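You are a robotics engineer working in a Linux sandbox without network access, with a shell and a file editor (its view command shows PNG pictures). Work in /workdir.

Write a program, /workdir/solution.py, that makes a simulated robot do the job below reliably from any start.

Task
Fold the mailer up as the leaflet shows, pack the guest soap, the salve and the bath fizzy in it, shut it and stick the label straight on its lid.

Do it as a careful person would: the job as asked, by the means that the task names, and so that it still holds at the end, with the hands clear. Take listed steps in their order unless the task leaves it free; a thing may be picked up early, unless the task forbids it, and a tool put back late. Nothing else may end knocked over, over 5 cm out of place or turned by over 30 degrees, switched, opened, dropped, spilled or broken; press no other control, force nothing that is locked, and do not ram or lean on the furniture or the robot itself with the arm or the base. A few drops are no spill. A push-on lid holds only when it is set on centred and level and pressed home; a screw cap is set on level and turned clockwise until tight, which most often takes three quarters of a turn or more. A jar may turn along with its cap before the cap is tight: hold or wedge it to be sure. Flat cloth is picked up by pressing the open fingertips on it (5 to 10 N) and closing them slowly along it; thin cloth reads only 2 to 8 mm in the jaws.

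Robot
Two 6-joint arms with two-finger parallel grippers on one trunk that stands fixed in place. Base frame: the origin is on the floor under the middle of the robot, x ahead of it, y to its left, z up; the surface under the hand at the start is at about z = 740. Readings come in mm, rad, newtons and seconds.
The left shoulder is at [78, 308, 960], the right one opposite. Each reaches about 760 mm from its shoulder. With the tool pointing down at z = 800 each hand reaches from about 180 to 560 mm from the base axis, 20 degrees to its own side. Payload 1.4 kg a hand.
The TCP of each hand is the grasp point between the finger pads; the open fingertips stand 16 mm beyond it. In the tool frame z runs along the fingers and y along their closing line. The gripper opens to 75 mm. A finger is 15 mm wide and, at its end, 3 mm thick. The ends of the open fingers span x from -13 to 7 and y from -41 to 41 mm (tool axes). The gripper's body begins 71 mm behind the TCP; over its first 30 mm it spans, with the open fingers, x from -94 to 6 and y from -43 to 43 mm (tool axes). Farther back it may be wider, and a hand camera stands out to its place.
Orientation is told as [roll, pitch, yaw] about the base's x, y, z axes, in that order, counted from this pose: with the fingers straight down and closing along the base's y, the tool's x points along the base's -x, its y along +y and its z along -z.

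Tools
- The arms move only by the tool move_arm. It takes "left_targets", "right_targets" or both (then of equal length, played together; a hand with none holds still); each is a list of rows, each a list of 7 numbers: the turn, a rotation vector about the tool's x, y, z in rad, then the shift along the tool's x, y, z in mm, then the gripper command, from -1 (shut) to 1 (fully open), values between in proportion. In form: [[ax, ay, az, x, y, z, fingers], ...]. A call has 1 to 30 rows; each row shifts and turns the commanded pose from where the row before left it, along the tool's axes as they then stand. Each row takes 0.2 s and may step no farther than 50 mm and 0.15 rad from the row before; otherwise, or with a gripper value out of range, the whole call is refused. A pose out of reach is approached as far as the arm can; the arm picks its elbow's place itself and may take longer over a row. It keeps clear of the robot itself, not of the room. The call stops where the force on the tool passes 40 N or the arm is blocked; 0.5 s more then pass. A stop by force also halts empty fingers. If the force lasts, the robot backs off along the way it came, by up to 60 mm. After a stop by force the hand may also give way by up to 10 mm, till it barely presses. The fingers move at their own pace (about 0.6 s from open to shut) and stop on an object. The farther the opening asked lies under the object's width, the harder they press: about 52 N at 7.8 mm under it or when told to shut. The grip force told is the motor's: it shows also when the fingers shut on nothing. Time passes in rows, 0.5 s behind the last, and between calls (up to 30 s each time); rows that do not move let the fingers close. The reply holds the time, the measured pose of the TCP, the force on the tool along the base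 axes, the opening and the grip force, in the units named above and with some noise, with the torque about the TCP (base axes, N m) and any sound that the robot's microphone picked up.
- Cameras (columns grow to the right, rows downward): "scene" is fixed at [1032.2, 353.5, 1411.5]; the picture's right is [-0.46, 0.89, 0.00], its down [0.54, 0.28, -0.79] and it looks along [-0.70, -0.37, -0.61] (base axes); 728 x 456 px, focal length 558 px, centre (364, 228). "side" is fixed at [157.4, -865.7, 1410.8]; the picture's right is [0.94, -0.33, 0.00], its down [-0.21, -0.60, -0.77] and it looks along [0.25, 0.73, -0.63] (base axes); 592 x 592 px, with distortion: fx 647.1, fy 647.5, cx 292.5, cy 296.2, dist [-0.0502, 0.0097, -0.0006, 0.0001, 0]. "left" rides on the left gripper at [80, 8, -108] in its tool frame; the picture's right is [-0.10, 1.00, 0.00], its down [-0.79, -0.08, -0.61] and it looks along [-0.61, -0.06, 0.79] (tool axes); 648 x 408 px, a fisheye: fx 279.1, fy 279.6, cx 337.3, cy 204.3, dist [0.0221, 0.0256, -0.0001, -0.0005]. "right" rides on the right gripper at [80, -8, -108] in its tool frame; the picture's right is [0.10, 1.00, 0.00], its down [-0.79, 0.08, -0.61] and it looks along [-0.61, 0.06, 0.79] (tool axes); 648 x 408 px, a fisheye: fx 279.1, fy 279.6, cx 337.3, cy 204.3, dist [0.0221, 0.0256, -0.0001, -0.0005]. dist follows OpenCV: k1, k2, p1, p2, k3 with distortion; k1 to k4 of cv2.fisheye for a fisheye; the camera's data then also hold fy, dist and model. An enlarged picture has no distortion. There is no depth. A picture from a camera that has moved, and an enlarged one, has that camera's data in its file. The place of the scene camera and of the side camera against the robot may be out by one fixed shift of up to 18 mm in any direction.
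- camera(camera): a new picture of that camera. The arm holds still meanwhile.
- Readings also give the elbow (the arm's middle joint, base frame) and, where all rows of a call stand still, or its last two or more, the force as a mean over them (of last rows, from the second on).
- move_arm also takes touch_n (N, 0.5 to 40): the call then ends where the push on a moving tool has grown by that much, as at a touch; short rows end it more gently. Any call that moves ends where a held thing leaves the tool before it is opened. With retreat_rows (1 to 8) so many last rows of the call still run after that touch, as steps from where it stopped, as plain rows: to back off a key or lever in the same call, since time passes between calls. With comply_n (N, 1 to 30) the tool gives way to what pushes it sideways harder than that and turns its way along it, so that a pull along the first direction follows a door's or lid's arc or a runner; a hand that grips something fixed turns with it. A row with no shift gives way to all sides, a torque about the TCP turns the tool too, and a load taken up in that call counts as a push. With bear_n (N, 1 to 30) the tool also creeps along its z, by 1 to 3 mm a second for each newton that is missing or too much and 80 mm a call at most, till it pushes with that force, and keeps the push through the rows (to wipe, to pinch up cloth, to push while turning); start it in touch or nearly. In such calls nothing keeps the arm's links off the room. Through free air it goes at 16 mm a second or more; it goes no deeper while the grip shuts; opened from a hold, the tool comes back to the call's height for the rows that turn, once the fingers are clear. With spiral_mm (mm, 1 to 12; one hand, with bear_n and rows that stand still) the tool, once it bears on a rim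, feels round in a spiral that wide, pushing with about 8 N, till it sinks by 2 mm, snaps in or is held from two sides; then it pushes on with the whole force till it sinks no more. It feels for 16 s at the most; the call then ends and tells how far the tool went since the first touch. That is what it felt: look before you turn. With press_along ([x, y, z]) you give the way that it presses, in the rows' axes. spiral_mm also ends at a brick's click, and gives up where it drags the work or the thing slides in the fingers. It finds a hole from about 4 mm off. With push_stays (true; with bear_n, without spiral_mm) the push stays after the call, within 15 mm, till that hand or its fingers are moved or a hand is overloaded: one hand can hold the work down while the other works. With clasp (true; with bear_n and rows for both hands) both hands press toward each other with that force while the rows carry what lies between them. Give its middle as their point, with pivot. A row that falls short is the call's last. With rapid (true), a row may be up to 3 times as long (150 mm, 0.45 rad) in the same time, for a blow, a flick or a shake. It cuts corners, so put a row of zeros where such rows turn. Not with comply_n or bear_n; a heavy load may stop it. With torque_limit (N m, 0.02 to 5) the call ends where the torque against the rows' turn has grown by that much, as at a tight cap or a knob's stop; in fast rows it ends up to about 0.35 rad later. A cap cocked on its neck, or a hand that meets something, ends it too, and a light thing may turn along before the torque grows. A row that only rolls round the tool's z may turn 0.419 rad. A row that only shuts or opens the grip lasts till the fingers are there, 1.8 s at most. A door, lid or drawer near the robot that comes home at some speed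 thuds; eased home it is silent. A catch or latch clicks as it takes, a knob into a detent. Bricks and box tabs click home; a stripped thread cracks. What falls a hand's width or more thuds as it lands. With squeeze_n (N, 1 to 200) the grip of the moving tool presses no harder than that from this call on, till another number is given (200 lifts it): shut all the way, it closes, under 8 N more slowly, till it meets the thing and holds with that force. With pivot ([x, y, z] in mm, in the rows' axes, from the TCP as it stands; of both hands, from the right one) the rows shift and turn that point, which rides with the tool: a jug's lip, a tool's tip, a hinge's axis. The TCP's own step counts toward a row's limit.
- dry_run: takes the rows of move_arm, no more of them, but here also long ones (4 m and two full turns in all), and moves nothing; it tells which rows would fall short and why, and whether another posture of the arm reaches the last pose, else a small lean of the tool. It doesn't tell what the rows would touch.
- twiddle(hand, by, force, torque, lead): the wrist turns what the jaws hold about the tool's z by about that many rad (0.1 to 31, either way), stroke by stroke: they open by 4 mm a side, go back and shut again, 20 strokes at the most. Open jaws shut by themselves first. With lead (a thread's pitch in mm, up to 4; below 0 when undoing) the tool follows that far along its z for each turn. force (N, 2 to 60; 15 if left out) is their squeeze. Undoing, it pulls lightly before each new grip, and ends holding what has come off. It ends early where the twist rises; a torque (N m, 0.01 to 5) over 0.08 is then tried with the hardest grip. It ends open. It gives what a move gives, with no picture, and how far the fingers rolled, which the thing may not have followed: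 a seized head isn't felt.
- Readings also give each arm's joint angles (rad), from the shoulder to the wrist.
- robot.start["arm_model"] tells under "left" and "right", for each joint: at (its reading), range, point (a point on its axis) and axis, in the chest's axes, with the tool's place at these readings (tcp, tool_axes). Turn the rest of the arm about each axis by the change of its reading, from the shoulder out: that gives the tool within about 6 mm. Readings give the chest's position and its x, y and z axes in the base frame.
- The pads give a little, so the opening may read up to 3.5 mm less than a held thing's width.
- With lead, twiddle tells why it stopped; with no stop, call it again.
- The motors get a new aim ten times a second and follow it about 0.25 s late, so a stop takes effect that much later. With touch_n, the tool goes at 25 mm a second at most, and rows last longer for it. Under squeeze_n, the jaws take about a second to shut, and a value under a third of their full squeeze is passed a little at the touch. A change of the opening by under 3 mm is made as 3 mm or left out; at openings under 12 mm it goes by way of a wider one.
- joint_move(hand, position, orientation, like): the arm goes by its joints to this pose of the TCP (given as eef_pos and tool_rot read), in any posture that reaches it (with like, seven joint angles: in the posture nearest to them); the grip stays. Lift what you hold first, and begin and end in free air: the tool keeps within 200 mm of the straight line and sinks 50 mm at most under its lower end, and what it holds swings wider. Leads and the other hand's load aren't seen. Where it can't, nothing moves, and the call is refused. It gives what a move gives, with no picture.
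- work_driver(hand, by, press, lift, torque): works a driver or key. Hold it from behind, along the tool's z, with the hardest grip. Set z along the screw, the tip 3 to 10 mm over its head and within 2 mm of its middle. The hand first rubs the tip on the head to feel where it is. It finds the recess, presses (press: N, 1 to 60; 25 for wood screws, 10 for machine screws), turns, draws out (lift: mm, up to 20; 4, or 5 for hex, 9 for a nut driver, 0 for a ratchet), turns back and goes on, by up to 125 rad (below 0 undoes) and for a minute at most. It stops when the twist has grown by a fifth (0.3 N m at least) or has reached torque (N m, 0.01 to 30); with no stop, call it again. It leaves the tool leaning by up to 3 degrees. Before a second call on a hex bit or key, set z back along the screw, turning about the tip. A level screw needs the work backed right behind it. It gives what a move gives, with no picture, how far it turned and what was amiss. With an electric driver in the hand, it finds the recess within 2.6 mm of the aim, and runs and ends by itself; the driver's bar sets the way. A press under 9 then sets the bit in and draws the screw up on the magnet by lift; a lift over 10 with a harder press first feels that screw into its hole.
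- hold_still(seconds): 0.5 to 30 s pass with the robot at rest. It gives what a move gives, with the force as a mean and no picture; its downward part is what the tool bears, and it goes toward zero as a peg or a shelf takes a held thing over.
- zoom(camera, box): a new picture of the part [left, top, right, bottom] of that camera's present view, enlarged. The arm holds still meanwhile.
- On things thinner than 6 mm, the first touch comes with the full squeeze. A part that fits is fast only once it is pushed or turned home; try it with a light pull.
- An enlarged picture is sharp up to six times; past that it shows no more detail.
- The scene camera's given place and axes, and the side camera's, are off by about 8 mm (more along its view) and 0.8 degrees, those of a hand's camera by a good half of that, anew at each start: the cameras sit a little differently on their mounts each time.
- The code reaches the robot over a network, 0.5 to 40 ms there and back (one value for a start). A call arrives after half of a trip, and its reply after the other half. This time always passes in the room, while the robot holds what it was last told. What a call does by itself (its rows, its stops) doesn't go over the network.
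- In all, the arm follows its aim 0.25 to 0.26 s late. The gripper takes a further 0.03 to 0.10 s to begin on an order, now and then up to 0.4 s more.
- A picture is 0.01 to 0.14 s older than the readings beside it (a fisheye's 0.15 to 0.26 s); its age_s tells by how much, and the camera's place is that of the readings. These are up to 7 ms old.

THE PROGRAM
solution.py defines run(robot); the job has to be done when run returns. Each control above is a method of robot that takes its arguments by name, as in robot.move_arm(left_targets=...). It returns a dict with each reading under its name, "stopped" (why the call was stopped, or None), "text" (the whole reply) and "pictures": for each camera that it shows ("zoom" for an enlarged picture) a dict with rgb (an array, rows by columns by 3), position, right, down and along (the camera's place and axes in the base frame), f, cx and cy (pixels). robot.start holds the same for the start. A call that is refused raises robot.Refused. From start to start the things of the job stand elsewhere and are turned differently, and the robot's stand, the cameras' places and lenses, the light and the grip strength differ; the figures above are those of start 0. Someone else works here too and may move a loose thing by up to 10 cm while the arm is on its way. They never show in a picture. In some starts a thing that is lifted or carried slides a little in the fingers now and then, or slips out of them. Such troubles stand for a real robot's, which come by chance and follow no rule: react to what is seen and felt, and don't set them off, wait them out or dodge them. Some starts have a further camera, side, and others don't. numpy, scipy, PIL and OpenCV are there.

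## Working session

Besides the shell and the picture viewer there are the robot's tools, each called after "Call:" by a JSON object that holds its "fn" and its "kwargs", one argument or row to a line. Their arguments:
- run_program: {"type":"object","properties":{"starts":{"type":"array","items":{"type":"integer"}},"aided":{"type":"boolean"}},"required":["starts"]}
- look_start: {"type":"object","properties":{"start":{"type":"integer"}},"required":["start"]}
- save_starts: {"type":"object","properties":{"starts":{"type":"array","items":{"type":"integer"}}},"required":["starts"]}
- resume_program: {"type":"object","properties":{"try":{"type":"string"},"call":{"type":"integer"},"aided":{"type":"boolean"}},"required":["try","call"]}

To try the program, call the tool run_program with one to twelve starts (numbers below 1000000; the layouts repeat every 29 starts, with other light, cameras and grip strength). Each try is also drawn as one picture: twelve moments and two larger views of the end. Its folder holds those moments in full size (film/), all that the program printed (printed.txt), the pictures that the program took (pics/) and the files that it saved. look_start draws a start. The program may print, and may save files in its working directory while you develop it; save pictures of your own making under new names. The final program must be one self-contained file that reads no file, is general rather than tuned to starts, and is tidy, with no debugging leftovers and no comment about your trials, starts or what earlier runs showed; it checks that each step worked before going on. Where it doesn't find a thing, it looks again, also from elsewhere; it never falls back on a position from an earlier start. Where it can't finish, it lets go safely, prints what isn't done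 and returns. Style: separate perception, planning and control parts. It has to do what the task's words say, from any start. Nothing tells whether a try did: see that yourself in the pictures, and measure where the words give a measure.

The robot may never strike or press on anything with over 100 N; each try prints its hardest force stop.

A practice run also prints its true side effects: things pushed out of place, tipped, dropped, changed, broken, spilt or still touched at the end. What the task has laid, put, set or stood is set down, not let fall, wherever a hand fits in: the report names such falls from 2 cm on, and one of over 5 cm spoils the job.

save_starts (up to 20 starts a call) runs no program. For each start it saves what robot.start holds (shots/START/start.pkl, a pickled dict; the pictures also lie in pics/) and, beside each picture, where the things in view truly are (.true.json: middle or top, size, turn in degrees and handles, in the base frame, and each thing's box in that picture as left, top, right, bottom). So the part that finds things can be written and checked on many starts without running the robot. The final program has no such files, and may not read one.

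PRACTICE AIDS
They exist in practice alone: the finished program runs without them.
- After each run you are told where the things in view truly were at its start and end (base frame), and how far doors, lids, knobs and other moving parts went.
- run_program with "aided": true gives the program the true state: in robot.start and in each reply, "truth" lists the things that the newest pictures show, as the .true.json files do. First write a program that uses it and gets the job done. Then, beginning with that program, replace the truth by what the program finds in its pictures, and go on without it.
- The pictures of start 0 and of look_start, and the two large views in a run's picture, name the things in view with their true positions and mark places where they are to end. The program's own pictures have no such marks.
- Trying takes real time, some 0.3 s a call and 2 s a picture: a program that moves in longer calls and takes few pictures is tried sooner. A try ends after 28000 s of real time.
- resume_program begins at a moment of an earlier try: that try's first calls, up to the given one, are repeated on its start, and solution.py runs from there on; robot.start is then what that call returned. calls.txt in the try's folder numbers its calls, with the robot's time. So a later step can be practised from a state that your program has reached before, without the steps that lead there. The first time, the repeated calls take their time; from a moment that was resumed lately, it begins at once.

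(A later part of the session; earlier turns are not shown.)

```bash
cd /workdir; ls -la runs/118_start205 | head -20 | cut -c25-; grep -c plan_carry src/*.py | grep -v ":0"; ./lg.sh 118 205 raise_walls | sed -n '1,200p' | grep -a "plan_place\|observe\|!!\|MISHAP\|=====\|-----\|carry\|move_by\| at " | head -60
```

```text
nt     4096 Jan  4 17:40 .
nt    12288 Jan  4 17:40 ..
nt     8203 Jan  1  1970 calls.txt
nt    12267 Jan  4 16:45 ck_explore.pkl
nt    15096 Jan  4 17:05 ck_fold_left_ears.pkl
nt    14647 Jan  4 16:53 ck_fold_right_ears.pkl
nt    13082 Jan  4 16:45 ck_place_blank.pkl
nt    14104 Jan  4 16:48 ck_raise_walls.pkl
nt  1784352 Jan  1  1970 film.png
nt    15360 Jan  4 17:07 log.txt
nt  1246363 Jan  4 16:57 p01_fail.png
nt  1205006 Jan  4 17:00 p02_fail.png
nt  1174420 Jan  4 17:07 p03_fail.png
nt        0 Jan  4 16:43 printed.txt
nt   138303 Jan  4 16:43 solution.py
nt 18361343 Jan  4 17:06 views.pkl
src/48_places.py:1
src/55_worker.py:1
===== raise_walls call 139
    plan_place walls 319,-154,-97 (-21) -> 368,-178,-99 (21) 4.0s
#161 carry R(107,123,98) F(-1,-3,-2) g2.1 | off 0,0,1
#162 carry R(105,125,100) F(1,0,0) g2.1 | off -2,3,1 z1 tilt1
#163 carry R(105,124,100) F(-3,-7,2) g2.1 | off 0,2,1 z2 tilt1
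#164 carry R(105,124,100) F(-2,-4,0) g2.1 | off 0,2,1 z2 tilt1
#171   observe catch_wall left 372,-177,-100 moved -2,5,-1 pitch=14(14) roll=-3 back=42(42) ERR -0.4,-3.0,-1.0 
#180   observe set_back_wall None 371,-175,-99 moved -2,-2,1 pitch=6(7) roll=-2 back=44(46) rf=49(49)  
#192   observe set_back_wall None 366,-175,-101 moved 1,-5,-1 pitch=5(6) roll=-1 back=61(61) rf=3(3)  
#201   observe raise_walls left 359,-175,-100 moved 0,-13,-1 front=52(52) back=58(59)  
===== fold_right_ears call 202
    plan_place first ear 360,-175,-100 (-8) -> 347,-167,-89 (25) 3.8s
#212 move_by_front_wall L(-57,-48,46) F(-3,-6,2) g2.5 | off 7,0,0 z3 tilt2
#213 carry L(-57,-48,46) F(-3,-7,2) g2.5 | off 7,0,0 z3 tilt2
#214 carry L(-57,-49,44) F(4,6,-1) g2.5 | front=98 | off 5,1,0 z2 tilt1
#215 carry L(-57,-49,44) F(5,5,-1) g2.5 | off 6,-1,-1 z1 tilt1
#216 carry L(-57,-49,44) F(4,4,-1) g2.5 | off 6,-1,-1 z1 tilt1
#217 move_by_front_wall L(-58,-56,42) F(3,3,7) g2.5 | front=89 | off 5,0,-1
#223   observe turn_ear_in right 348,-172,-90 moved 5,1,-1 back=58(59)  
    plan_place ears 348,-172,-90 (0) -> 338,-163,-108 (14) 8.6s
#227 move_by_front_wall L(-57,-46,48) F(-7,-5,7) g2.5 | front=92 | off 5,6,1 z4 tilt4
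#228 carry L(-57,-45,48) F(-5,-5,5) g2.5 | off 6,6,1 z4 tilt4
#229 carry L(-56,-42,48) F(-6,-6,5) g2.5 | off 5,12,1 z4 tilt3
#230 carry L(-55,-46,49) F(-3,-9,6) g2.5 | off 10,4,-1 z5 tilt4
#231 carry L(-55,-46,49) F(-2,-5,5) g2.5 | off 10,4,-1 z5 tilt4
#232 move_by_front_wall L(-56,-54,42) F(3,5,4) g2.5 | front=88 | off 8,1,-1
#238   observe turn_ear_in right 337,-171,-109 moved 7,2,-1 back=58(58)  
   !![241] right hand out of reach, approached as far as the arm can: row 11 (row 11: the arm would meet the robot's body; short by 12.0 mm and 0.0 ra
   !! refused joint_move it found no way there; nothing moved
   !![242] right hand out of reach, approached as far as the arm can: row 1 (row 1: the arm would meet the robot's body; short by 27.0 mm and 0.017 ra
MISHAP fold_right_ears an arm was held up (out of reach)
#242 at L(-62,-58,42) F(1,3,3) g2.5 R(132,37,79) F(-2,1,-3) g0.0 | rbe=79 
   !! refused joint_move it found no way there; nothing moved
   !![247] right hand out of reach, approached as far as the arm can: row 1 (row 1: the arm would meet the robot's body; short by 3.0 mm and 0.0 rad)
   !! refused joint_move it found no way there; nothing moved
   !![248] right hand out of reach, approached as far as the arm can: row 3 (row 3: the arm would meet the robot's body; short by 18.0 mm and 0.0 rad)
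   !![250] right hand out of reach, approached as far as the arm can: row 1 (row 1: the arm would meet the robot's body; short by 35.0 mm and 0.0 rad)
#259   observe  None 346,-174,-111 moved 0,9,-2 front=56(56) back=51(52) ro=-1(0) rt=-5(0) ri=8(0)  
----- fold_right_ears again
    plan_place first ear 346,-174,-111 (-32) -> 347,-168,-89 (25) 3.9s
#269 move_by_front_wall L(-57,-46,49) F(1,-3,6) g2.5 | off 8,4,0 z3 tilt3
#270 carry L(-57,-46,49) F(-1,-4,7) g2.5 | off 8,4,0 z3 tilt3
#271 carry L(-53,-38,47) F(0,1,2) g2.5 | off 11,14,-1 z3 tilt1
#272 carry L(-50,-39,49) F(4,5,2) g2.5 | off 17,11,-2 z5 tilt2
#273 carry L(-50,-39,49) F(4,4,2) g2.5 | off 17,11,-2 z5 tilt2
#274 move_by_front_wall L(-54,-49,44) F(4,4,6) g2.5 | front=86 back=53 | off 11,10,-1
#280   observe turn_ear_in right 357,-178,-90 moved 10,10,-1 back=53(53)  
    plan_place ears 357,-178,-90 (-10) -> 338,-163,-108 (14) 8.7s
#284 move_by_front_wall L(-56,-45,50) F(-6,-7,8) g2.5 | front=92 | off 8,6,0 z4 tilt3
#285 carry L(-56,-45,50) F(-5,-5,6) g2.5 | off 8,6,0 z4 tilt3
#286 carry L(-55,-41,49) F(-4,-6,5) g2.5 | off 5,13,1 z3 tilt2
#287 carry L(-55,-39,48) F(-2,-7,4) g2.5 | off 10,13,-1 z2 tilt2
#288 carry L(-55,-39,48) F(0,-1,5) g2.5 | off 11,12,-1 z2 tilt2
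#289 move_by_front_wall L(-55,-47,44) F(2,5,6) g2.4 | front=86 | off 10,11,-1
#295   observe turn_ear_in right 346,-176,-109 moved 9,12,-1 back=52(53)  
   !![296] stopped in row 10 (right hand): the force on the tool passed its limit at 52 N (the readings are from after the stop); 
MISHAP fold_right_ears an arm was held up (stopped in row 10 (right hand): the force on the tool passed its limit at 52 N (the readings are from after
#296 at L(-62,-58,45) F(-1,0,2) g2.4 R(159,90,43) F(0,0,2) g0.0 | off 0,1,1
#310   observe  None 360,-186,-111 moved 5,17,-2 front=57(56) back=54(54) ro=-2(0) rt=-3(0) ri=5(0)  
----- fold_right_ears again
```

```bash
cd /workdir && ./lg.sh 118 205 fold_right_ears | awk '/#310/{f=1} f' | grep -av " carry " | cut -c1-120; echo; ./lg.sh 118 208 fold_left_ears | cut -c1-130 | head -40
```

```text
#310   observe  None 360,-186,-111 moved 5,17,-2 front=57(56) back=54(54) ro=-2(0) rt=-3(0) ri=5(0)  
----- fold_right_ears again
#317 take_front_wall L(-53,-65,42) F(-2,-5,1) g2.5 | front=64 | off 3,6,-1 z2 tilt1
#319 take_front_wall L(-51,-37,54) F(-3,-9,1) g2.5 | front=89 | off 6,12,-2 z7 tilt6
    plan_place first ear 361,-186,-111 (-32) -> 347,-167,-89 (25) 4.4s
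#320 move_by_front_wall L(-51,-37,55) F(-2,-7,1) g2.5 | off 6,12,-2 z7 tilt6
#325 move_by_front_wall L(-50,-48,44) F(5,5,-1) g2.5 | front=87 | off 6,8,-2 z2 tilt1
#331   observe turn_ear_in right 356,-173,-91 moved 6,8,-2 back=54(55)  
#332 turn_ear_in R(68,-34,29) F(1,2,0) g0.0 | rfe=155 | off 0,0,0 z2 tilt1
#333 held L(-55,-58,44) F(5,3,-1) g2.5 R(68,-34,29) F(1,3,-1) g0.0 | off 0,0,0 z2 tilt1
#334 turn_ear_in R(163,-31,132) F(-1,-2,-2) g0.0 | rfe=92 | off 0,0,0 z2 tilt1
    plan_place ears 356,-173,-91 (-2) -> 338,-163,-108 (14) 8.5s
#335 move_by_front_wall L(-50,-41,52) F(-6,-6,2) g2.5 | front=92 | off 5,9,-1 z7 tilt5
#340 move_by_front_wall L(-52,-46,43) F(3,5,0) g2.5 | front=86 | off 4,10,-2
#346   observe turn_ear_in right 347,-170,-110 moved 3,11,-2 back=54(54)  
#347 turn_ear_in R(62,62,39) F(2,-2,3) g0.0 | rbe=153 back=51 | off 0,0,1
#348 held L(-54,-59,43) F(3,5,-1) g2.5 R(62,63,39) F(-1,-1,-3) g0.0 | off 0,0,1
#349 turn_ear_in R(162,35,143) F(-1,1,-3) g0.0 | rbe=91 
#355   observe press_ears right 347,-169,-110 moved 0,0,0 back=50(50) lid=0(0)  
#356 press_ears R(69,36,75) F(0,-2,3) g24.3 
#357 press_ears R(71,1,48) F(1,2,11) g23.7 | rfe=94 rbe=92 back=85 
#362   observe press_ears None 347,-169,-110 moved -1,0,0 back=85(85)  
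#363 leave_front_wall L(-76,-64,76) F(1,0,-3) g43.6 
===== fold_left_ears call 364
#370   observe turn_ear_in left 348,-169,-110 moved 0,0,0 back=85(85)  
#371 turn_ear_in L(-59,-20,40) F(2,4,0) g0.0 | lfe=154 rbe=97 | off 3,8,-5
#372 held L(-59,-20,40) F(2,4,0) g0.0 R(72,1,48) F(0,0,10) g23.8 | off 3,8,-5
#373 turn_ear_in L(-158,-23,136) F(0,-1,-3) g0.0 | off 3,8,-5
#379   observe turn_ear_in left 355,-175,-115 moved 3,9,-6 back=85(86)  
#385   observe turn_ear_in left 355,-176,-115 moved 1,0,0 back=85(86)  trim -2,3,3
#387 turn_ear_in L(-63,72,49) F(-1,-1,2) g0.0 | rfe=109 rbe=119 lo=0 lfe=90 front=89 rf=0 back=89 | off 16,12,-10
#388 held L(-63,72,49) F(0,-1,3) g0.0 R(70,-3,45) F(0,-1,9) g24.1 | off 16,12,-10
#389 turn_ear_in L(-160,51,136) F(1,-1,-2) g0.0 | off 16,12,-10
#395   observe fold_left_ears left 360,-203,-130 moved 22,17,-15   trim 3,0,2
#402 fold_left_ears L(-88,24,29) F(0,3,3) g0.0 | rfe=112 rbe=113 front=92 back=64 | off 0,-1,1
MISHAP fold_left_ears the left ears were missed
#403 at L(-88,24,29) F(1,4,2) g0.0 R(52,-5,42) F(-1,0,10) g24.1 | off 0,-1,1
#408 let_go R(83,7,108) F(-1,-1,-4) g48.1 | rbe=91 rfe=93 back=49 rf=-3 | off 5,-2,0
#409 let_go L(-86,16,114) F(0,1,-2) g0.0 | off 5,-2,0
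   !![410] stopped in row 19 (left hand): the arm was blocked; 
FAILED fold its ears and right side the left ears were missed

===== fold_left_ears call 249
#255   observe turn_ear_in left 376,-73,-100 moved 0,0,0 back=86(86)  
#256 turn_ear_in L(-73,-27,32) F(-4,-5,2) g0.0 | lfe=147 | off 0,4,-1
#257 held L(-72,-27,32) F(-3,-3,1) g0.0 R(72,0,47) F(0,-2,13) g23.6 | off 0,4,-1
#258 turn_ear_in L(-166,-33,129) F(1,0,-3) g0.0 | off 0,4,-1
#264   observe turn_ear_in left 379,-73,-101 moved 0,3,-1 back=85(86)  
#265 turn_ear_in L(-72,27,36) F(-4,-5,4) g0.0 | lbe=131 lfe=85 | off 0,0,1
#266 held L(-72,27,36) F(-2,-6,3) g0.0 R(73,-1,47) F(0,-2,12) g23.6 | off 0,0,1
#267 turn_ear_in L(-169,17,128) F(1,0,-3) g0.0 | off 0,0,1
#274 fold_left_ears L(-95,4,7) F(0,-1,0) g2.2 | lfe=90 lbe=90 | off 0,1,1
#276 fold_left_ears R(100,0,102) F(0,1,-3) g24.1 | rfe=92 | off 0,1,1
===== fold_right_side call 277
    plan_place right side 378,-73,-101 (13) -> 369,-73,-89 (28) 5.7s
#278 carry L(-95,2,9) F(1,1,-4) g2.2 | off -1,-1,1 z2 tilt0
#279 carry L(-95,2,10) F(3,4,-4) g2.2 | off -1,0,0 z3 tilt0
#280 carry L(-95,3,10) F(2,3,0) g0.7 | lbe=76 front=57 | off 1,3,-3
#281 carry L(-95,3,9) F(-3,-3,8) g0.7 | off 1,3,-3
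#287   observe check_walls right 371,-74,-92 moved 1,2,-3 front=58(57) back=60(61)  
MISHAP fold_right_side the front and back walls aren't held up
#287 at L(-96,-4,8) F(-4,-2,7) g0.7 R(210,11,85) F(-2,-5,1) g40.1 | lfe=89 back=61 
#292 let_go R(231,11,156) F(-1,0,-2) g62.2 
#293 let_go L(-94,-30,79) F(2,2,-3) g0.7 | lfe=76 front=41 back=58 | off 8,-48,-11 z41 tilt19
#310   observe  None 147,204,-75 moved -269,-235,17 front=57(37) back=99(56) ro=4 rt=10 ri=11 ERR 44.8,-67.6,42.5  16.6s
----- fold_right_ears again
   !![311] left hand out of reach, approached as far as the arm can: row 20 (row 20: joint 4 at its end (1 is at the shoulder); sh
   !![313] left hand out of reach, approached as far as the arm can: row 1 (row 1: joint 4 at its end (1 is at the shoulder); shor
   !![315] left hand out of reach, approached as far as the arm can: row 1 (row 1: joint 4 at its end (1 is at the shoulder); shor
    route take_front_wall left 55 42,-79,-42 4.1s
   !![317] left hand out of reach, approached as far as the arm can: row 1 (row 1: joint 4 at its end (1 is at the shoulder); shor
MISHAP fold_right_ears an arm's way is blocked
#317 at L(-190,37,454) F(0,0,2) g0.7 R(533,8,219) F(0,3,0) g0.0 | lfe=22 lo=-4 front=36 back=56 | off -106,34,-18 z331 tilt58
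   !![323] left hand out of reach, approached as far as the arm can: row 4 (row 4: joint 4 at its end (1 is at the shoulder); shor
#325 let_go R(543,39,293) F(-1,0,0) g0.0 | off -115,33,-20 z332 tilt60
    route  left 16 46,7,76
   !![326] left hand out of reach, approached as far as the arm can: row 1 (row 1: joint 4 at its end (1 is at the shoulder); shor
    route  left 27 47,-37,76 1.1s
   !![328] left hand out of reach, approached as far as the arm can: row 1 (row 1: joint 4 at its end (1 is at the shoulder); shor
   !![330] left hand out of reach, approached as far as the arm can: row 1 (row 1: joint 4 at its end (1 is at the shoulder); shor
   !![353] left hand out of reach, approached as far as the arm can: row 1 (row 1: joint 4 at its end (1 is at the shoulder); shor
#355 let_go R(562,-77,293) F(-2,-4,-4) g0.0 | off -86,72,-37 z330 tilt62
```

```bash
cd /workdir && cat > tmp/c5.py <<'E'
from vw import *
import re
job=ck('runs/118_start205/ck_fold_right_ears.pkl'); room=job.room
print(room.misread,{k:place_of(v[0]) for k,v in room.blocks.items() if k in('leaflet','tray','feeder')})
for place,back in(((338,-163,-108),52),((337,-171,-109),58),((346,-176,-109),52),((347,-170,-110),54),((347,-167,-89),58),((340,-160,-98),58)):
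    B=on_table(*place); a,b=fold_ear('back',back,142)
    print(place,back,' '.join(f"{room.margin('right',B@s.pose):.0f}/"+why(room,'right',B@s.pose) for s in (a+b)[::2]))
R=[[],[]]
for f in glob.glob('runs/11[0368]*/log.txt'):
    t=open(f,errors='ignore').read().split('===== fold_right_ears')
    if len(t)<2: continue
    L=re.findall(r'move_by_front_wall L[^\n]*off (\S+)[^\n]*\n(?:[^#\n]*\n)*#\d+   observe',t[1].split('=====')[0])
    for i,l in enumerate(L[:2]): R[i].append(np.array(l.split(','),float))
for r in R: print(len(r),np.mean(r,0),np.std(r,0))
E
./py tmp/c5.py; cat src/20_arm.py | sed -n 1,110p
```

```text
{'left': array([ 1.4, -3.8,  2. ]), 'right': array([-3.5,  8. ,  6. ])} {'leaflet': array([ 680., -240.,  -88.]), 'tray': array([391.4, 177.7,  56.9]), 'feeder': array([ 474.8, -507.9, -128.5])}
(338, -163, -108) 52 21/21labe5 14/14labe11 54/58trun0 21/25trun0 24/27trun0 36/36J3+ 28/32trun0 21/25trun0 41/41trun0
(337, -171, -109) 58 28/28labe5 22/22labe11 46/49trun0 13/16trun0 15/18trun0 32/34J3+ 19/23trun0 13/17trun0 38/38trun0
(346, -176, -109) 52 18/18labe5 13/13feed11 49/49labe5 26/30trun0 29/33trun0 40/40J3+ 34/38trun0 26/30trun0 42/42trun0
(347, -170, -110) 54 22/22labe5 17/17labe11 55/56labe5 23/26trun0 26/30trun0 37/37J3+ 31/34trun0 23/27trun0 41/41trun0
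(347, -167, -89) 58 8/8J4+ 40/40table2 57/57feed5 57/57table0 59/59table0 49/49table0 56/56table0 57/57table0 61/61J5-
(340, -160, -98) 58 27/27feed5 23/23feed11 56/56labe5 50/54trun0 46/50trun0 49/49table0 49/53trun0 50/54trun0 59/59trun0
36 [ 5.1  3.3 -0.5] [1.8 1.5 0.7]
36 [ 5.3  5.2 -0.3] [2.4 2.6 0.8]
# ======================================================================================
# The arms: kinematics, and what lies between their readings and the truth
# ======================================================================================

JOINT_LOW = np.array([-2.583, -1.536, 0.36, -1.536, 0.2, -2.059])    # short of a straight elbow or wrist
JOINT_HIGH = np.array([3.019, 2.059, 3.054, 1.536, 3.107, 2.059])
JOINT_STIFFNESS = np.array([240.0, 300.0, 280.0, 30.0, 18.0, 15.0])
JOINT_LEVER = np.array([350.0, 300.0, 280.0, 200.0, 170.0, 130.0])   # about how far the hand goes per rad
SHOULDER = np.array([60.0, -300.0, 960.0])
UPPER_ARM, FOREARM, FOREARM_BEND, WRIST_LINK = 264.0, 252.24, 0.2402, 74.3
TIP_FROM_TCP = np.array([0.0, 0.0, 16.0])
TIP_CORNER = np.array([5.6, 0.0, -0.4])    # the outermost point of the shut fingers, as their camera sees them
TIP_FROM_WRIST = np.array([44.0, 0.0, 166.1]) + TIP_FROM_TCP
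CAMERA_FROM_TIP = np.array([82.0, 0.0, -124.0])
FULL_GAP, TIP_WIDTH, TIP_THICKNESS = 75.0, 12.0, 2.5
MIRROR = np.diag([1.0, -1.0, 1.0, 1.0])


def as_right(hand, frame):
    """The left arm is the mirror image of the right one."""
    return MIRROR @ frame @ MIRROR if hand == "left" else frame


def joint_angles(hand, tip):
    """The six joint angles for a fingertip pose; the elbow is straight where it is too far."""
    tip = as_right(hand, tip)
    across, _, along = tip[:3, :3].T
    wrist = apply(tip, -TIP_FROM_WRIST) - SHOULDER
    outward = unit([wrist[0], wrist[1], 0])
    normal = np.array([-outward[1], outward[0], 0])
    pitch = np.arctan2(along @ outward, along[2]) % (2 * np.pi)
    swivel = np.cos(pitch) * outward - [0, 0, np.sin(pitch)]
    reach = wrist @ outward - WRIST_LINK * np.sin(pitch) - 20
    height = wrist[2] - WRIST_LINK * np.cos(pitch)
    elbow = np.arccos(np.clip((reach ** 2 + height ** 2 - UPPER_ARM ** 2 - FOREARM ** 2)
                              / (2 * UPPER_ARM * FOREARM), -1, 1))
    shoulder = np.arctan2(reach, height) - np.arctan2(FOREARM * np.sin(elbow),
                                                      UPPER_ARM + FOREARM * np.cos(elbow))
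    return np.array([np.arctan2(outward[1], outward[0]), shoulder, elbow + FOREARM_BEND,
                     pitch - shoulder - elbow - FOREARM_BEND,
                     np.pi / 2 - np.arcsin(np.clip(along @ normal, -1, 1)),
                     np.arctan2(-swivel @ tip[:3, 1], swivel @ across)])


def joint_margin(hand, tip):
    """How far (rad) the nearest joint is from its end; below zero the pose is out of reach."""
    angles = joint_angles(hand, tip)
    return min((angles - JOINT_LOW).min(), (JOINT_HIGH - angles).min())


def spare_reach(angles):
    """By how much (mm) the arm could still stretch."""
    return (UPPER_ARM + FOREARM) * (1 - np.cos((angles[2] - FOREARM_BEND) / 2))


def arm_chain(angles):
    """Fingertip pose of the right arm, and a point on and the direction of each joint's axis."""
    links = ((0, 0, 0), (20, 0, 0), (0, 0, UPPER_ARM), (-60, 0, 245), (0, 0, WRIST_LINK), (0, 0, 0))
    point, axes, points, directions = SHOULDER, np.eye(3), [], []
    for link, axis, angle in zip(links, (2, 1, 1, 1, 0, 2), angles - [0, 0, 0, 0, np.pi / 2, 0]):
        point = point + axes @ link
        points.append(point)
        directions.append(axes[:, axis])
        axes = axes @ rotation(np.eye(3)[axis] * angle)
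    return pose(point + axes @ TIP_FROM_WRIST, axes), np.array(points), np.array(directions)


def within_reach(hand, tip):
    """This pose, or the nearest one that the joints allow; shoulder and wrist make up for bending the elbow."""
    angles = joint_angles(hand, tip)
    angles += max(0.0, JOINT_LOW[2] + 0.01 - angles[2]) * np.array([0, -0.49, 1, -0.51, 0, 0])
    return as_right(hand, arm_chain(np.clip(angles, JOINT_LOW + 0.01, JOINT_HIGH - 0.01))[0])


def gravity_torques(angles):
    """Roughly what the arm's own weight puts on each joint (N m)."""
    tip, points, directions = arm_chain(angles)
    centres = np.array([points[0], points[1:3].mean(0), points[2:4].mean(0),
                        points[4] - 50 * directions[4], points[4], apply(tip, (-44, 0, -116))])
    weights = np.triu(np.tile([0, 13.7, 9.8, 4.5, 3.9, 5.9], (6, 1)))
    moments = (weights @ centres - weights.sum(1)[:, None] * points) / 1000
    return moments[:, 0] * directions[:, 1] - moments[:, 1] * directions[:, 0]


def pushing(hand, tip, force):
    """The pose to aim at so that the soft joints make fingertips held at `tip` exert `force`."""
    angles = joint_angles(hand, tip)
    rest, points, directions = arm_chain(angles)
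    levers = np.cross(directions, rest[:3, 3] - points) / 1000
    torques = levers @ (np.asarray(force) * (1, SIDE[hand], 1))
    return tip @ as_right(hand, inverse(rest) @ arm_chain(angles + torques / JOINT_STIFFNESS)[0])


class ArmModel:
    """Joint offsets, sag and play of one arm, and how its base and its camera really sit."""

    SPREAD = np.r_[0.5, 1, 1, 4, 3, 3,                  # joint offsets, degrees
                   0.01, 0.1, 0.15, 0.5, 0.3, 0.01,     # sag, degrees per N m
                   0.01, 0.01, 0.01, 0.25, 0.25, 0.01,  # play, degrees
                   15, 10, 5, 0.4, 0.6, 0.4,            # shift of the hand (mm) and tilt of the base (degrees)
                   3, 4, 6, 0.5, 0.5, 0.5]              # camera, mm and degrees
    LONGEST_SHIFT = 0.15                                # rad; the shift fades where it would take more of a joint

    def __init__(self, hand, mount):
        self.hand = hand
        self.mount = mount
        self.errors = np.zeros(len(self.SPREAD))
        self.trim = np.zeros(6), np.zeros(3)

    def tip_at(self, angles, torques):
```

View /workdir/runs/118_start205/p01_fail.png

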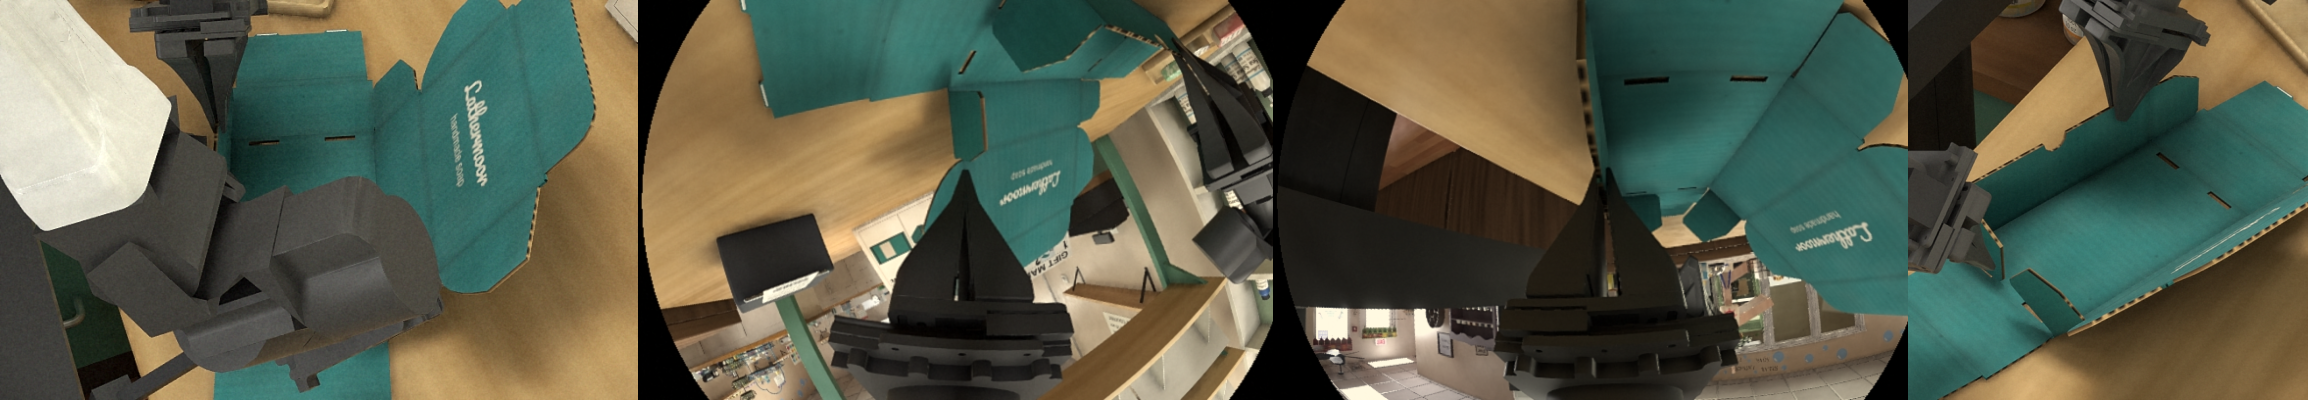

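```bash
cd /workdir && cat > tmp/c5.py <<'E'
from vw import *
import re
job=ck('runs/118_start205/ck_fold_right_ears.pkl'); room=job.room; m=job.rig.models['right']
for place,back in(((337,-171,-109),58),((346,-176,-109),52)):
    B=on_table(*place); a,b=fold_ear('back',back,142)
    for s in (a[:5]+b[2:]):
        rd=m.read_pose(B@s.pose); bl=arm_balls('right',joint_angles('right',rd))
        print(s.pose[:3,3].round(),f"{room.margin('right',B@s.pose):.0f}/"+why(room,'right',B@s.pose),'read',(box_distance(bl[:,:3],*TRUNK)-bl[:,3]).min().round(),bl[0].round(),arm_balls('right',joint_angles('right',B@s.pose))[11].round())
    print()
E
./py tmp/c5.py; grep -a "would meet" runs/1[01]*/log.txt | cut -c6-17,26-40 | tr '\n' ' ' | cut -c1-700
```

```text
[172.  93.  77.] 28/28labe5 read 104.0 [ 266. -434.  916.   21.] [ 443. -521.  935.   42.]
[152.  93.  22.] 12/12labe5 read 95.0 [ 273. -415.  861.   21.] [ 451. -500.  882.   42.]
[127.  93.  17.] 22/22labe11 read 104.0 [ 282. -390.  856.   21.] [ 461. -473.  880.   42.]
[133.  82.  24.] 34/34labe5 read 74.0 [ 252. -387.  845.   21.] [ 422. -467.  909.   42.]
[134.  70.  31.] 46/49trun0 read 48.0 [ 226. -380.  833.   21.] [ 379. -453.  933.   42.]
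[102.  41.  50.] 12/15trun0 read 18.0 [ 196. -332.  814.   21.] [ 307. -393.  963.   42.]
[120.  48.  45.] 13/17trun0 read 19.0 [ 197. -353.  812.   21.] [ 310. -408.  962.   42.]
[138.  34.  90.] -0/-0trun0 read -0.0 [ 178. -367.  858.   21.] [ 291. -426. 1004.   42.]
[168.  34. 140.] 38/38trun0 read 34.0 [ 167. -397.  908.   21.] [ 279. -462. 1047.   42.]

[173.  94.  73.] 18/18labe5 read 117.0 [ 281. -442.  915.   21.] [ 459. -528.  926.   42.]
[153.  94.  18.] 9/9labe5 read 110.0 [ 288. -423.  860.   21.] [ 467. -506.  873.   42.]
[128.  94.  13.] 13/13feed11 read 118.0 [ 296. -399.  855.   21.] [ 478. -480.  871.   42.]
[133.  84.  21.] 20/20labe5 read 87.0 [ 265. -395.  845.   21.] [ 438. -474.  903.   42.]
[134.  73.  30.] 49/49labe5 read 61.0 [ 239. -387.  834.   21.] [ 394. -460.  931.   42.]
[101.  46.  51.] 26/30trun0 read 33.0 [ 211. -343.  814.   21.] [ 321. -397.  966.   42.]
[120.  52.  46.] 26/30trun0 read 33.0 [ 211. -360.  813.   21.] [ 323. -414.  963.   42.]
[138.  39.  91.] 11/12trun0 read 14.0 [ 191. -374.  858.   21.] [ 304. -431. 1005.   42.]
[168.  39. 141.] 42/42trun0 read 38.0 [ 180. -404.  908.   21.] [ 293. -467. 1049.   42.]

103_start66/   !![219] left 103_start66/   !![221] left 104_start66/   !![204] left 104_start66/   !![206] left 104_start66/   !![208] left 104_start66/   !![210] left 104_start66/   !![248] left 104_start66/   !![250] left 104_start66/   !![252] left 104_start66/   !![254] left 104_start66/   !![256] left 106_start77/   !![101] left 106_start77/   !![103] left 110_start135:   !![143] lef 110_start135:   !![145] lef 111_start126:   !![759] rig 111_start126:   !![761] rig 111_start126:   !![782] rig 111_start126:   !![784] rig 111_start135:   !![719] lef 111_start135:   !![721] lef 111_start135:   !![723] lef 111_start146: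   !![801] lef 111_start146:   !![803] lef 111_start147:   !![826] rig 
```

View /workdir/runs/118_start205/p02_fail.png

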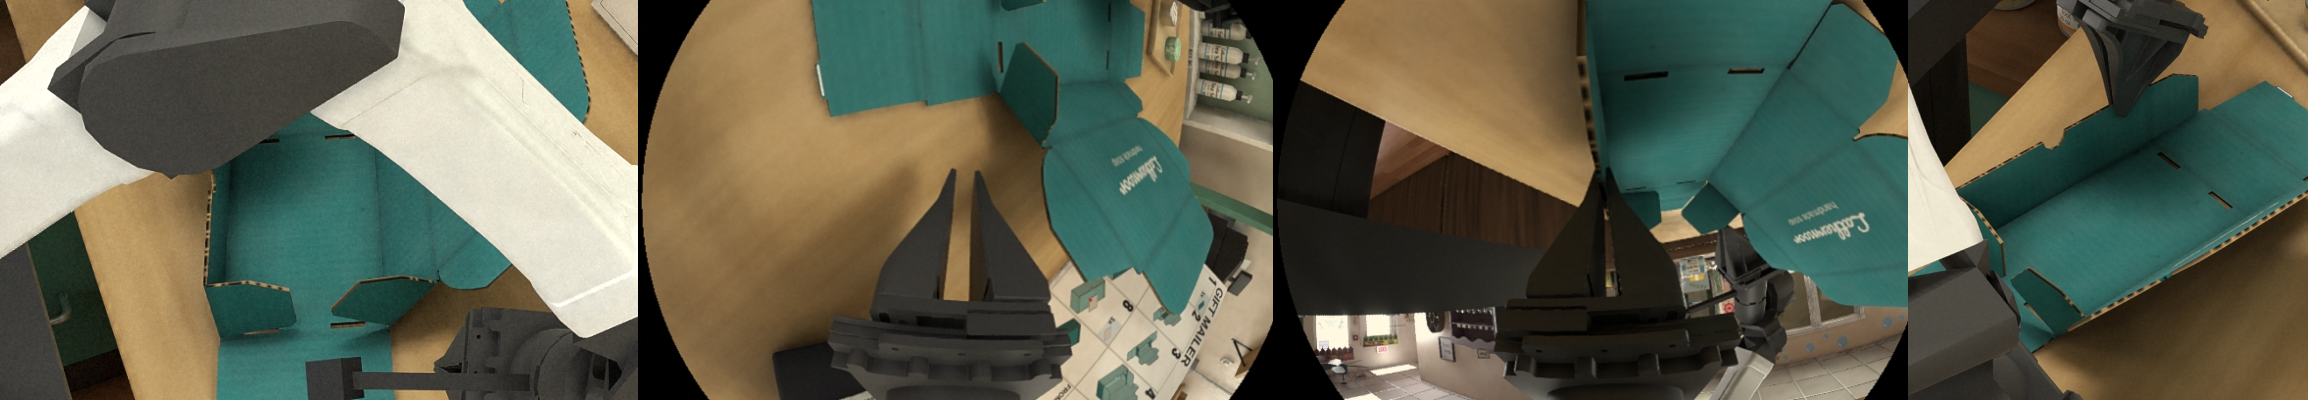

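```bash
cd /workdir && cat > tmp/e.py <<'E'
from rep import *
rep('src/45_folds.py','clear = push(slack).but((0, 0, 25), back=30)','clear = push(slack).but((18, -3, 47))')
rep('src/42_room.py','(60, 60, 76))','(60, 60, 84))')
rep('src/55_worker.py','if gap > 1 else 0','if gap > 0.3 else 0')
rep('src/48_places.py','''        "first ear": ({"front": 87, "back": 50}, 75, {"left": [holding_front(90)], "right": ends(*fold_ear("front", 87, 142))}),
        "ears": ({"front": 87, "back": 50}, 75,
                 {"left": ends([holding_front(90)], *fold_ear("front", 87, 115), *fold_ear("back", 87, 115), take_ears()),
                  "right": ends(*fold_ear("back", 52, 142), stand_back_wall(52))}),
''','''        "front ear": (leaning, 75, {"left": [holding_front(90)], "right": ends(*fold_ear("front", 87, 142))}),
        "back ear": (leaning, 75, {"left": [holding_front(90)], "right": ends(*fold_ear("back", 56, 142))}),
        "left ears": (leaning, 75, {"left": ears, "right": ends(stand_back_wall(52))}),
        "ears and side": (leaning, 75, {"left": ears, "right": ends(stand_back_wall(52)) + wing}),
''','''    walls = {"front": 87''','''    leaning = {"front": 87, "back": 50}
    walls = {"front": 87''','''    wing = scoop_wing()''','''    ears = ends([holding_front(90)], *fold_ear("front", 87, 125), *fold_ear("back", 87, 125), take_ears())
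    wing = scoop_wing()''')
E
PYTHONPATH=. python tmp/e.py; python build.py exp/all.py; cp tmp/solution_117.py solution.py; cat > tmp/c6.py <<'E'
from vw import *
for s in range(int(sys.argv[1]),29,2):
    room=true_room(s); B=on_table(370,-100,-95); out=[]
    for st in('front ear','back ear','left ears','ears and side'):
        P=plan_place(room,B,st); out.append(f"{place_of(P).round().astype(int)} {room_for(room,st,P).min():.0f}".replace('  ',' '))
    if min(float(o.split()[-1]) for o in out)<22: print(s,*out,sep=' | ')
E
(./py tmp/c6.py 0 > tmp/o0.txt & ./py tmp/c6.py 1 > tmp/o1.txt; wait); sort -n tmp/o0.txt tmp/o1.txt; cat tmp/mc.py
```

```text
2 | [ 337 -156 -87] 26 | [ 313 -143 -89] 26 | [ 361 -177 -90] 26 | [ 351 -166 -91] 18
4 | [369 -97 -91] 28 | [368 -98 -92] 26 | [369 -98 -91] 30 | [359 -76 -86] 15
10 | [391 -54 -95] 25 | [ 412 -21 -105] 25 | [388 -52 -86] 26 | [421 -24 -78] 3
15 | [ 341 -105 -87] 26 | [339 -87 -87] 26 | [ 359 -150 -94] 26 | [ 363 -126 -83] 14
from vw import *
import sys,time
D,M=pickle.load(open('tmp/layouts29.pkl','rb'))
def why2(room,hand,tip,opening=None):
    a=joint_angles(hand,tip); e=2*np.degrees(np.r_[a-JOINT_LOW,JOINT_HIGH-a]); C={f'J{e.argmin()%6+1}{"-+"[e.argmin()//6]}':e.min(),'reach':10+spare_reach(a)}
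    B=arm_balls(hand,a); d=B[:,2]-TABLE_Z-B[:,3]; C[f'table{d.argmin()}']=d.min()
    for n,(f,m,h) in room.blocks.items():
        d=box_distance((B[:,:3]-f[:3,3])@f[:3,:3],m,h)-B[:,3]; C[f'{n[:4]}{d.argmin()}']=d.min()
    for n,p in (('T',TRUNK),('S',SHOULDERS)):
        d=box_distance(B[:,:3]+room.misread[hand],*p)-B[:,3]; C[f'{n}{d.argmin()}']=d.min()
    if opening is not None: C['fing']=room.clearance(finger_edges(tip, opening)).min() + 10
    k=min(C,key=C.get); return round(C[k]),hand[0]+':'+k
def worst(room,stage,box):
    v=room_for(room,stage,box); i=v.argmin(); S=[(h,s) for h,st in STAGES[stage][2].items() for s in for_hand(h,st)]
    if i<2: return round(v[i]),('mailer','edge')[i]
    if stage=='packing':
        if i%2: return round(v[i]),'wrist'
        i=i//2+1
    h,s=S[i-2]; return round(v[i]),why2(room,h,box@s.pose,s.opening)[1]+f'@{i-2}'
def stand(d): return np.array([d['edge'],np.mean([d[k][1,3] for k in('box','leaflet','tray','label')]),0])
def make(seed):
    rng=np.random.default_rng(seed)
    for _ in range(200):
        a=D[seed] if seed<29 else D[rng.integers(29)]; T={}
        for k in('box','leaflet','label','goods'):
            d=a if seed<29 else D[rng.integers(29)]; s=pose(stand(a)-stand(d))
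            T[k]={n:s@f for n,f in d[k].items()} if k=='goods' else s@d[k]
        r=Room(); r.set_leaflet(T['leaflet']); r.blocks|={n:(T['goods'][n],0,GOODS[n]) for n in GOODS}; r.furnish(T['label'],T['goods']); r.table_edge=a['edge']
        r.misread=M[rng.integers(len(M))]; P=apply(T['box'],mailer_points({}))
        tray=apply(r.blocks['tray'][0],rim(rectangle(85,110),0)); feeder=apply(T['label'],rim(rectangle(60,60),-75)+(0,38,0))
        c=[r.clearance(P,n).min() for n in('leaflet','tray','feeder')]+[r.clearance(p,'leaflet').min() for p in (tray,feeder)]
        if seed<29 or (np.array(c)>(5,12,14,45,30)).all(): return r,T,c
def chain(seed):
    r,T,c=make(seed); j=Worker.__new__(Worker); j.room=r; j.box=T['box']; O={}
    def mv(*st):
        g=j.better_place(*st); j.box=j.box if g is None else g; O[st[0]]=(*worst(r,st[0],j.box),*place_of(j.box).round().astype(int).tolist())
    def pin(name,spots,stroke,angles,*folds):
        ob=np.vstack([mailer_balls(j.box,angles|f) for f in({},*folds)]+[r.in_the_way('right',j.box@s.pose,s.opening) for s in stroke]); ob=ob[ob[:,2]>TABLE_Z+5]
        p=for_hand('left',plan_pin(r,'left',j.box,spots,ob))
        O[name]=min(why2(r,'left',j.box@p[0].pose),why2(r,'left',j.box@p[1].pose),(round(gap_between(arm_balls('left',joint_angles('left',j.box@p[1].pose)),ob)),'gap'))
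    goal=plan_place(r,j.box,'flat','walls'); dr=plan_drag(r,j.box,step_towards(r,j.box,goal),12)
    O['drag']=min(why2(r,h,j.box@s.pose) for h in HANDS for s in for_hand(h,dr[h]))
    for _ in range(7): j.box=step_towards(r,j.box,goal)
    O['flat']=(*worst(r,'flat',j.box),*place_of(j.box).round().astype(int).tolist())
    g=j.better_place('walls','ears'); hold,bent,slack,_=plan_heave(r,'right',j.box,j.box if g is None else g)
    O['heave']=min(why2(r,'right',j.box@s.pose) for s in swing_lid(hold,bent)+swing_lid(bent,slack))
    pin('pin1',[(x,172) for x in(30,50,70)],lift_flap()[0]+scoop_flap()+[holding_flap(*hold)],{})
    pin('pin2',[(10, -20), (10, -5), (10, 10), (-25, -5)],swing_lid(hold,bent),{},{'back':bent[0]})
    mv('walls','ears')
    try: plan_second_heave(r,'right',j.box)
    except Failure: O['heave2']=(-99,'')
    mv('first ear','ears','right side'); mv('ears','right side','left side'); mv('right side','left side'); mv('left side','packing'); mv('packing','lid')
    G=dict(T['goods']); ob=np.vstack([r.in_the_way('right',rest_pose('right'),0),mailer_balls(j.box,STAGES['lid'][0])])
    for n,(x,p) in zip(GOODS,BERTHS):
        tip,pitch=plan_pick(r,'left',n,G,reachable_pitches(r,'left',j.box,x,p),ob)
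        act=np.degrees(np.arcsin(tip[2,0])); O[n]=min(why2(r,'left',tip),why2(r,'left',pose((0,0,70))@tip),(round(r.space('left',tip,ob,70)),'box'),(round(r.from_rim(apply(tip,[(0,40,0),(0,-40,0)])))+7,'rim'),(round(20-abs(-act-pitch)),'pitch'),
            *((round(distance_from_good(finger_edges(tip,70),*g))+7,'good') for g in G.items() if g[0]!=n))
        del G[n],r.blocks[n]
    mv('lid')
    for k in range(5):
        sp=plan_label(r,T['label'],j.box)[0]
        if sp>16: break
        t={h:plan_label(r,T['label'],moved(j.box,0,10,15*SIDE[h]))[0] for h in HANDS}; h=max(t,key=t.get)
        if sp>t[h]-2: break
        j.box=moved(j.box,0,10,15*SIDE[h])
    O['label']=(round(sp),k)
    return O
if __name__=='__main__':
    for s in eval(sys.argv[1]):
        O=chain(s); print(s,{k:v for k,v in O.items() if v[0]<7},flush=True)Traceback (most recent call last):
  File "/workdir/tmp/c6.py", line 3, in <module>
    room=true_room(s); B=on_table(370,-100,-95); out=[]
  File "/workdir/vw.py", line 31, in true_room
    l=L[s]; r=Room(); G={n:on_table(*p[:2],y)@pose((0,0,5)) for n,(p,y) in l['goods'].items()}
      ~^^^
KeyError: 21
Traceback (most recent call last):
  File "/workdir/tmp/c6.py", line 3, in <module>
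    room=true_room(s); B=on_table(370,-100,-95); out=[]
  File "/workdir/vw.py", line 31, in true_room
    l=L[s]; r=Room(); G={n:on_table(*p[:2],y)@pose((0,0,5)) for n,(p,y) in l['goods'].items()}
      ~^^^
KeyError: 20
```

```bash
cd /workdir && cat > tmp/e.py <<'E'
from rep import *
s=open('src/55_worker.py').read(); open('src/55_worker.py','w').write(s[:s.index('    def better_place')]+'''    def place_for(self, *stages, enough=20):
        """Where the mailer has room for the first of these stages; it stays where it is if it does well there."""
        present = room_for(self.room, stages[0], self.box).min()
        if present < enough:
            goal = plan_place(self.room, self.box, *stages)
            if room_for(self.room, stages[0], goal).min() > present + 3:
                return goal
        return self.box

    def carry(self, hand, goal, lift=5):
        """The hand that holds the mailer takes it to this place."""
        if shift_between(self.box, goal) > 4:
            held = self.last[hand]
            lifted = held.but((0, 0, lift), force=np.zeros(3))
            via = plan_carry(self.room, hand, for_hand(hand, [lifted])[0].pose, self.angles, self.box, goal)
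            for place, stroke in ((self.box, [lifted]), (via, [lifted]), (goal, [lifted, held])):
                self.box = place
                self.go(hand, stroke)


''')
rep('src/55_worker.py','np.dot(separation(expected, self.box), (1, 150))','shift_between(expected, self.box)')
rep('src/48_places.py','def room_for(','''def shift_between(box, other):
    """About how far (mm) the mailer's ends move from one place to the other."""
    return np.dot(separation(box, other), (1, 150))


def room_for(''')
cut('src/60_job.py','''        self.go("left", [holding_front(100).but((0, 0, 5))])
        self.angles["front"] = 88''','    def leave_front_wall','''        self.go("left", [holding_front(100).but((0, 0, 5)), holding_front(90).but(force=2 * DOWN)])
        self.angles["front"] = 88
        self.observe()

''')
cut('src/60_job.py','    def fold_right_ears','    def fold_left_ears','''    def place_for_ears(self):
        """Ears give a poor hold for carrying, so a place that suits the right side as well is preferred."""
        goal = self.place_for("ears and side", "left side")
        return goal if room_for(self.room, "ears and side", goal).min() > 13 else self.place_for("left ears", "right side")

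    def fold_right_ears(self):
        self.take_front_wall()
        self.carry("left", self.place_for("front ear", "back ear", "ears and side"), 7)
        if self.angles["right outer"] > 20:
            self.flatten_wing("right")
        self.turn_ear_in("right", "front", OVERFOLD)
        self.carry("left", self.place_for("back ear", "ears and side"), 7)
        self.turn_ear_in("right", "back", OVERFOLD + 7 * self.tried)
        self.carry("left", self.place_for_ears(), 7)
        self.press_ears()
        self.leave_front_wall()

''')
rep('src/60_job.py','np.dot(separation(before, self.box), (1, 150))','shift_between(before, self.box)',
 'self.better_place("walls", "ears")','self.place_for("walls", "front ear")','self.box if goal is None else goal','goal',
 'self.better_place("right side", "left side")','self.place_for("right side", "left side", enough=9)',
 'self.better_place("left side", "packing")','self.place_for("left side", "packing")',
 '''self.better_place(*stages)
        if goal is not None:''','''self.place_for(*stages)
        if goal is not self.box:''')
rep('tmp/mc.py',"j=Worker.__new__(Worker)","j=Job.__new__(Job)","def mv(*st):\n        g=j.better_place(*st); j.box=j.box if g is None else g;","def mv(*st,**k):\n        j.box=j.place_for(*st,**k);",
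 "g=j.better_place('walls','ears')","g=j.place_for('walls','front ear')","mv('walls','ears')","mv('walls','front ear')",
 "mv('first ear','ears','right side'); mv('ears','right side','left side'); mv('right side','left side');",
 "mv('front ear','back ear','ears and side'); mv('back ear','ears and side'); j.box=b=j.place_for_ears(); mv('left ears',enough=-99); mv('right side','left side',enough=9); O['earcarry']=(99*(b is j.box),round(shift_between(b,j.box)));","v[0]<7","v[0]<10")
E
PYTHONPATH=. python tmp/e.py; grep -n "better_place\|move_by_front" src/*; python build.py exp/all.py; cp tmp/solution_117.py solution.py; time (./py tmp/mc.py "[0,2,4,5,10,15,17]" > tmp/o0.txt & ./py tmp/mc.py "[19,22,24,25,26,27,28]" > tmp/o1.txt; wait); sort -n tmp/o0.txt tmp/o1.txt
```

```text
0 {}
2 {'lid': (8, 'r:S13@31', 391, -64, -84)}
4 {'earcarry': (0, 191)}
5 {}
10 {}
15 {'earcarry': (0, 91)}
17 {'flat': (2, 'r:J5-@15', 228, -175, -89), 'guest soap': (-18, 'pitch')}
19 {}
22 {'earcarry': (0, 91)}
24 {}
25 {}
26 {}
27 {'earcarry': (0, 135)}
28 {'guest soap': (-8, 'pitch')}
real	6m2.385s
user	11m7.965s
sys	0m0.341s
```

```bash
cd /workdir && python - <<'E'
import glob,re
for f in sorted(glob.glob('runs/1[01]*/log.txt')):
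    if f[5:8]<'106': continue
    t=open(f,errors='ignore').read().split('===== fold_right_side')
    if len(t)<2: continue
    s=t[1].split('observe check_walls')
    if len(s)>1 and ' carry ' in s[0]:
        p=re.search(r'right side (\S+) \((\S+)\) -> (\S+)',s[0]); a,b=[list(map(float,p[i].split(','))) for i in(1,3)]
        print(f[5:17].replace('_start',':').strip('/l'),[round(y-x) for x,y in zip(a,b)],re.findall(r'carry L\((\S+)\)',s[0])[0],re.findall(r'g(\d\.\d)',s[0])[-1],re.findall(r'(?:front|back)=(\d+)',s[1].split('\n')[0]),end=' ; ')
E
```

```text
106:77 [15, 2, 6] -96,2,8 2.3 ['88'] ; 106:87 [41, -63, 2] -98,2,11 2.2 ['84'] ; 106:91 [-10, 21, 6] -97,4,9 2.4 ['85'] ; 106:93 [1, 28, 6] -96,1,9 2.2 ['85'] ; 106:95 [-1, 11, -1] -98,1,11 2.2 ['86'] ; 107:102 [22, -17, 8] -96,4,9 2.2 ['87'] ; 107:97 [120, 49, -1] -97,2,11 2.2 ['86'] ; 107:99 [114, 32, 0] -96,4,11 2.3 ['85'] ; 109:116 [37, -71, 2] -95,3,9 2.2 ['86'] ; 109:120 [-5, 23, 7] -96,3,9 2.3 ['87'] ; 109:122 [-1, 28, 7] -96,3,9 2.3 ['85'] ; 109:124 [-6, 13, -1] -97,3,10 2.2 ['85'] ; 109:97 [123, 51, 0] -98,2,8 2.2 ['85'] ; 110:126 [123, 46, -1] -96,2,8 2.2 ['86'] ; 110:128 [119, 35, -1] -96,3,10 2.2 ['85'] ; 110:131 [32, 18, 14] -96,3,11 1.7 ['73'] ; 110:135 [11, 4, 11] -95,4,9 2.2 ['85'] ; 111:126 [118, 49, 0] -95,3,9 2.2 ['89', '87'] ; 111:131 [31, 14, 14] -97,4,10 2.2 ['88', '87'] ; 111:135 [15, -10, 5] -95,4,12 2.2 ['85', '86'] ; 111:145 [51, -61, 5] -96,5,9 2.2 ['89', '87'] ; 111:151 [6, 35, 6] -96,2,8 2.2 ['88', '86'] ; 112:126 [120, 46, -1] -95,4,9 2.2 ['90', '86'] ; 112:131 [27, -1, 12] -96,2,10 2.2 ['87', '88'] ; 112:21 [2, 29, 2] -94,3,9 1.9 ['89', '66'] ; 112:22 [-20, 22, 0] -96,3,9 2.2 ['90', '86'] ; 112:23 [-2, 7, 4] -95,4,10 2.2 ['83', '84'] ; 112:24 [112, 6, 3] -97,3,10 2.1 ['90', '85'] ; 112:27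 [173, 49, -3] -95,4,10 2.1 ['88', '87'] ; 113:50 [-4, 16, 2] -97,3,9 2.1 ['84', '88'] ; 113:51 [7, 33, 11] -97,4,9 2.2 ['88', '87'] ; 113:52 [-11, 21, 4] -97,3,8 2.0 ['87', '84'] ; 113:53 [16, 28, 23] -94,4,7 2.2 ['87', '87'] ; 113:54 [22, -15, 13] -95,3,10 2.2 ['87', '86'] ; 113:56 [122, 41, 6] -94,5,9 2.0 ['90', '85'] ; 116:110 [0, 13, 2] -96,2,9 2.3 ['89', '85'] ; 116:112 [22, -16, 12] -96,3,9 2.2 ['89', '84'] ; 116:114 [119, 39, 7] -95,2,7 2.2 ['88', '85'] ; 116:141 [18, -13, 13] -97,3,10 2.4 ['87', '86'] ; 116:79 [-4, 13, 2] -97,3,8 2.2 ['87', '88'] ; 116:80 [7, 36, 11] -93,3,8 2.2 ['88', '85'] ; 116:81 [2, 21, 4] -95,2,9 2.2 ['89', '85'] ; 116:82 [13, 36, 23] -97,4,7 2.2 ['87', '84'] ; 118:155 [75, 41, 7] -95,3,11 2.2 ['89', '86'] ; 118:160 [31, -3, 10] -96,1,10 2.3 ['90', '87'] ; 118:162 [7, -5, 6] -97,2,9 2.2 ['88', '86'] ; 118:164 [10, 6, 7] -96,3,8 2.2 ['88', '87'] ; 118:167 [6, 35, 10] -96,4,10 2.3 ['89', '87'] ; 118:169 [17, 20, 24] -97,3,10 2.2 ['87', '85'] ; 118:172 [110, 44, 3] -94,3,10 2.2 ['89', '84'] ; 118:203 [7, 0, 11] -97,2,9 2.3 ['87', '86'] ; 118:207 [7, 21, 9] -94,2,9 2.3 ['90', '89'] ; 118:208 [-9, 0, 12] -95,2,9 0.7 ['58', '60'] ; 
```

```bash
cd /workdir
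python build.py exp/all.py
```

```text
(no output)
```

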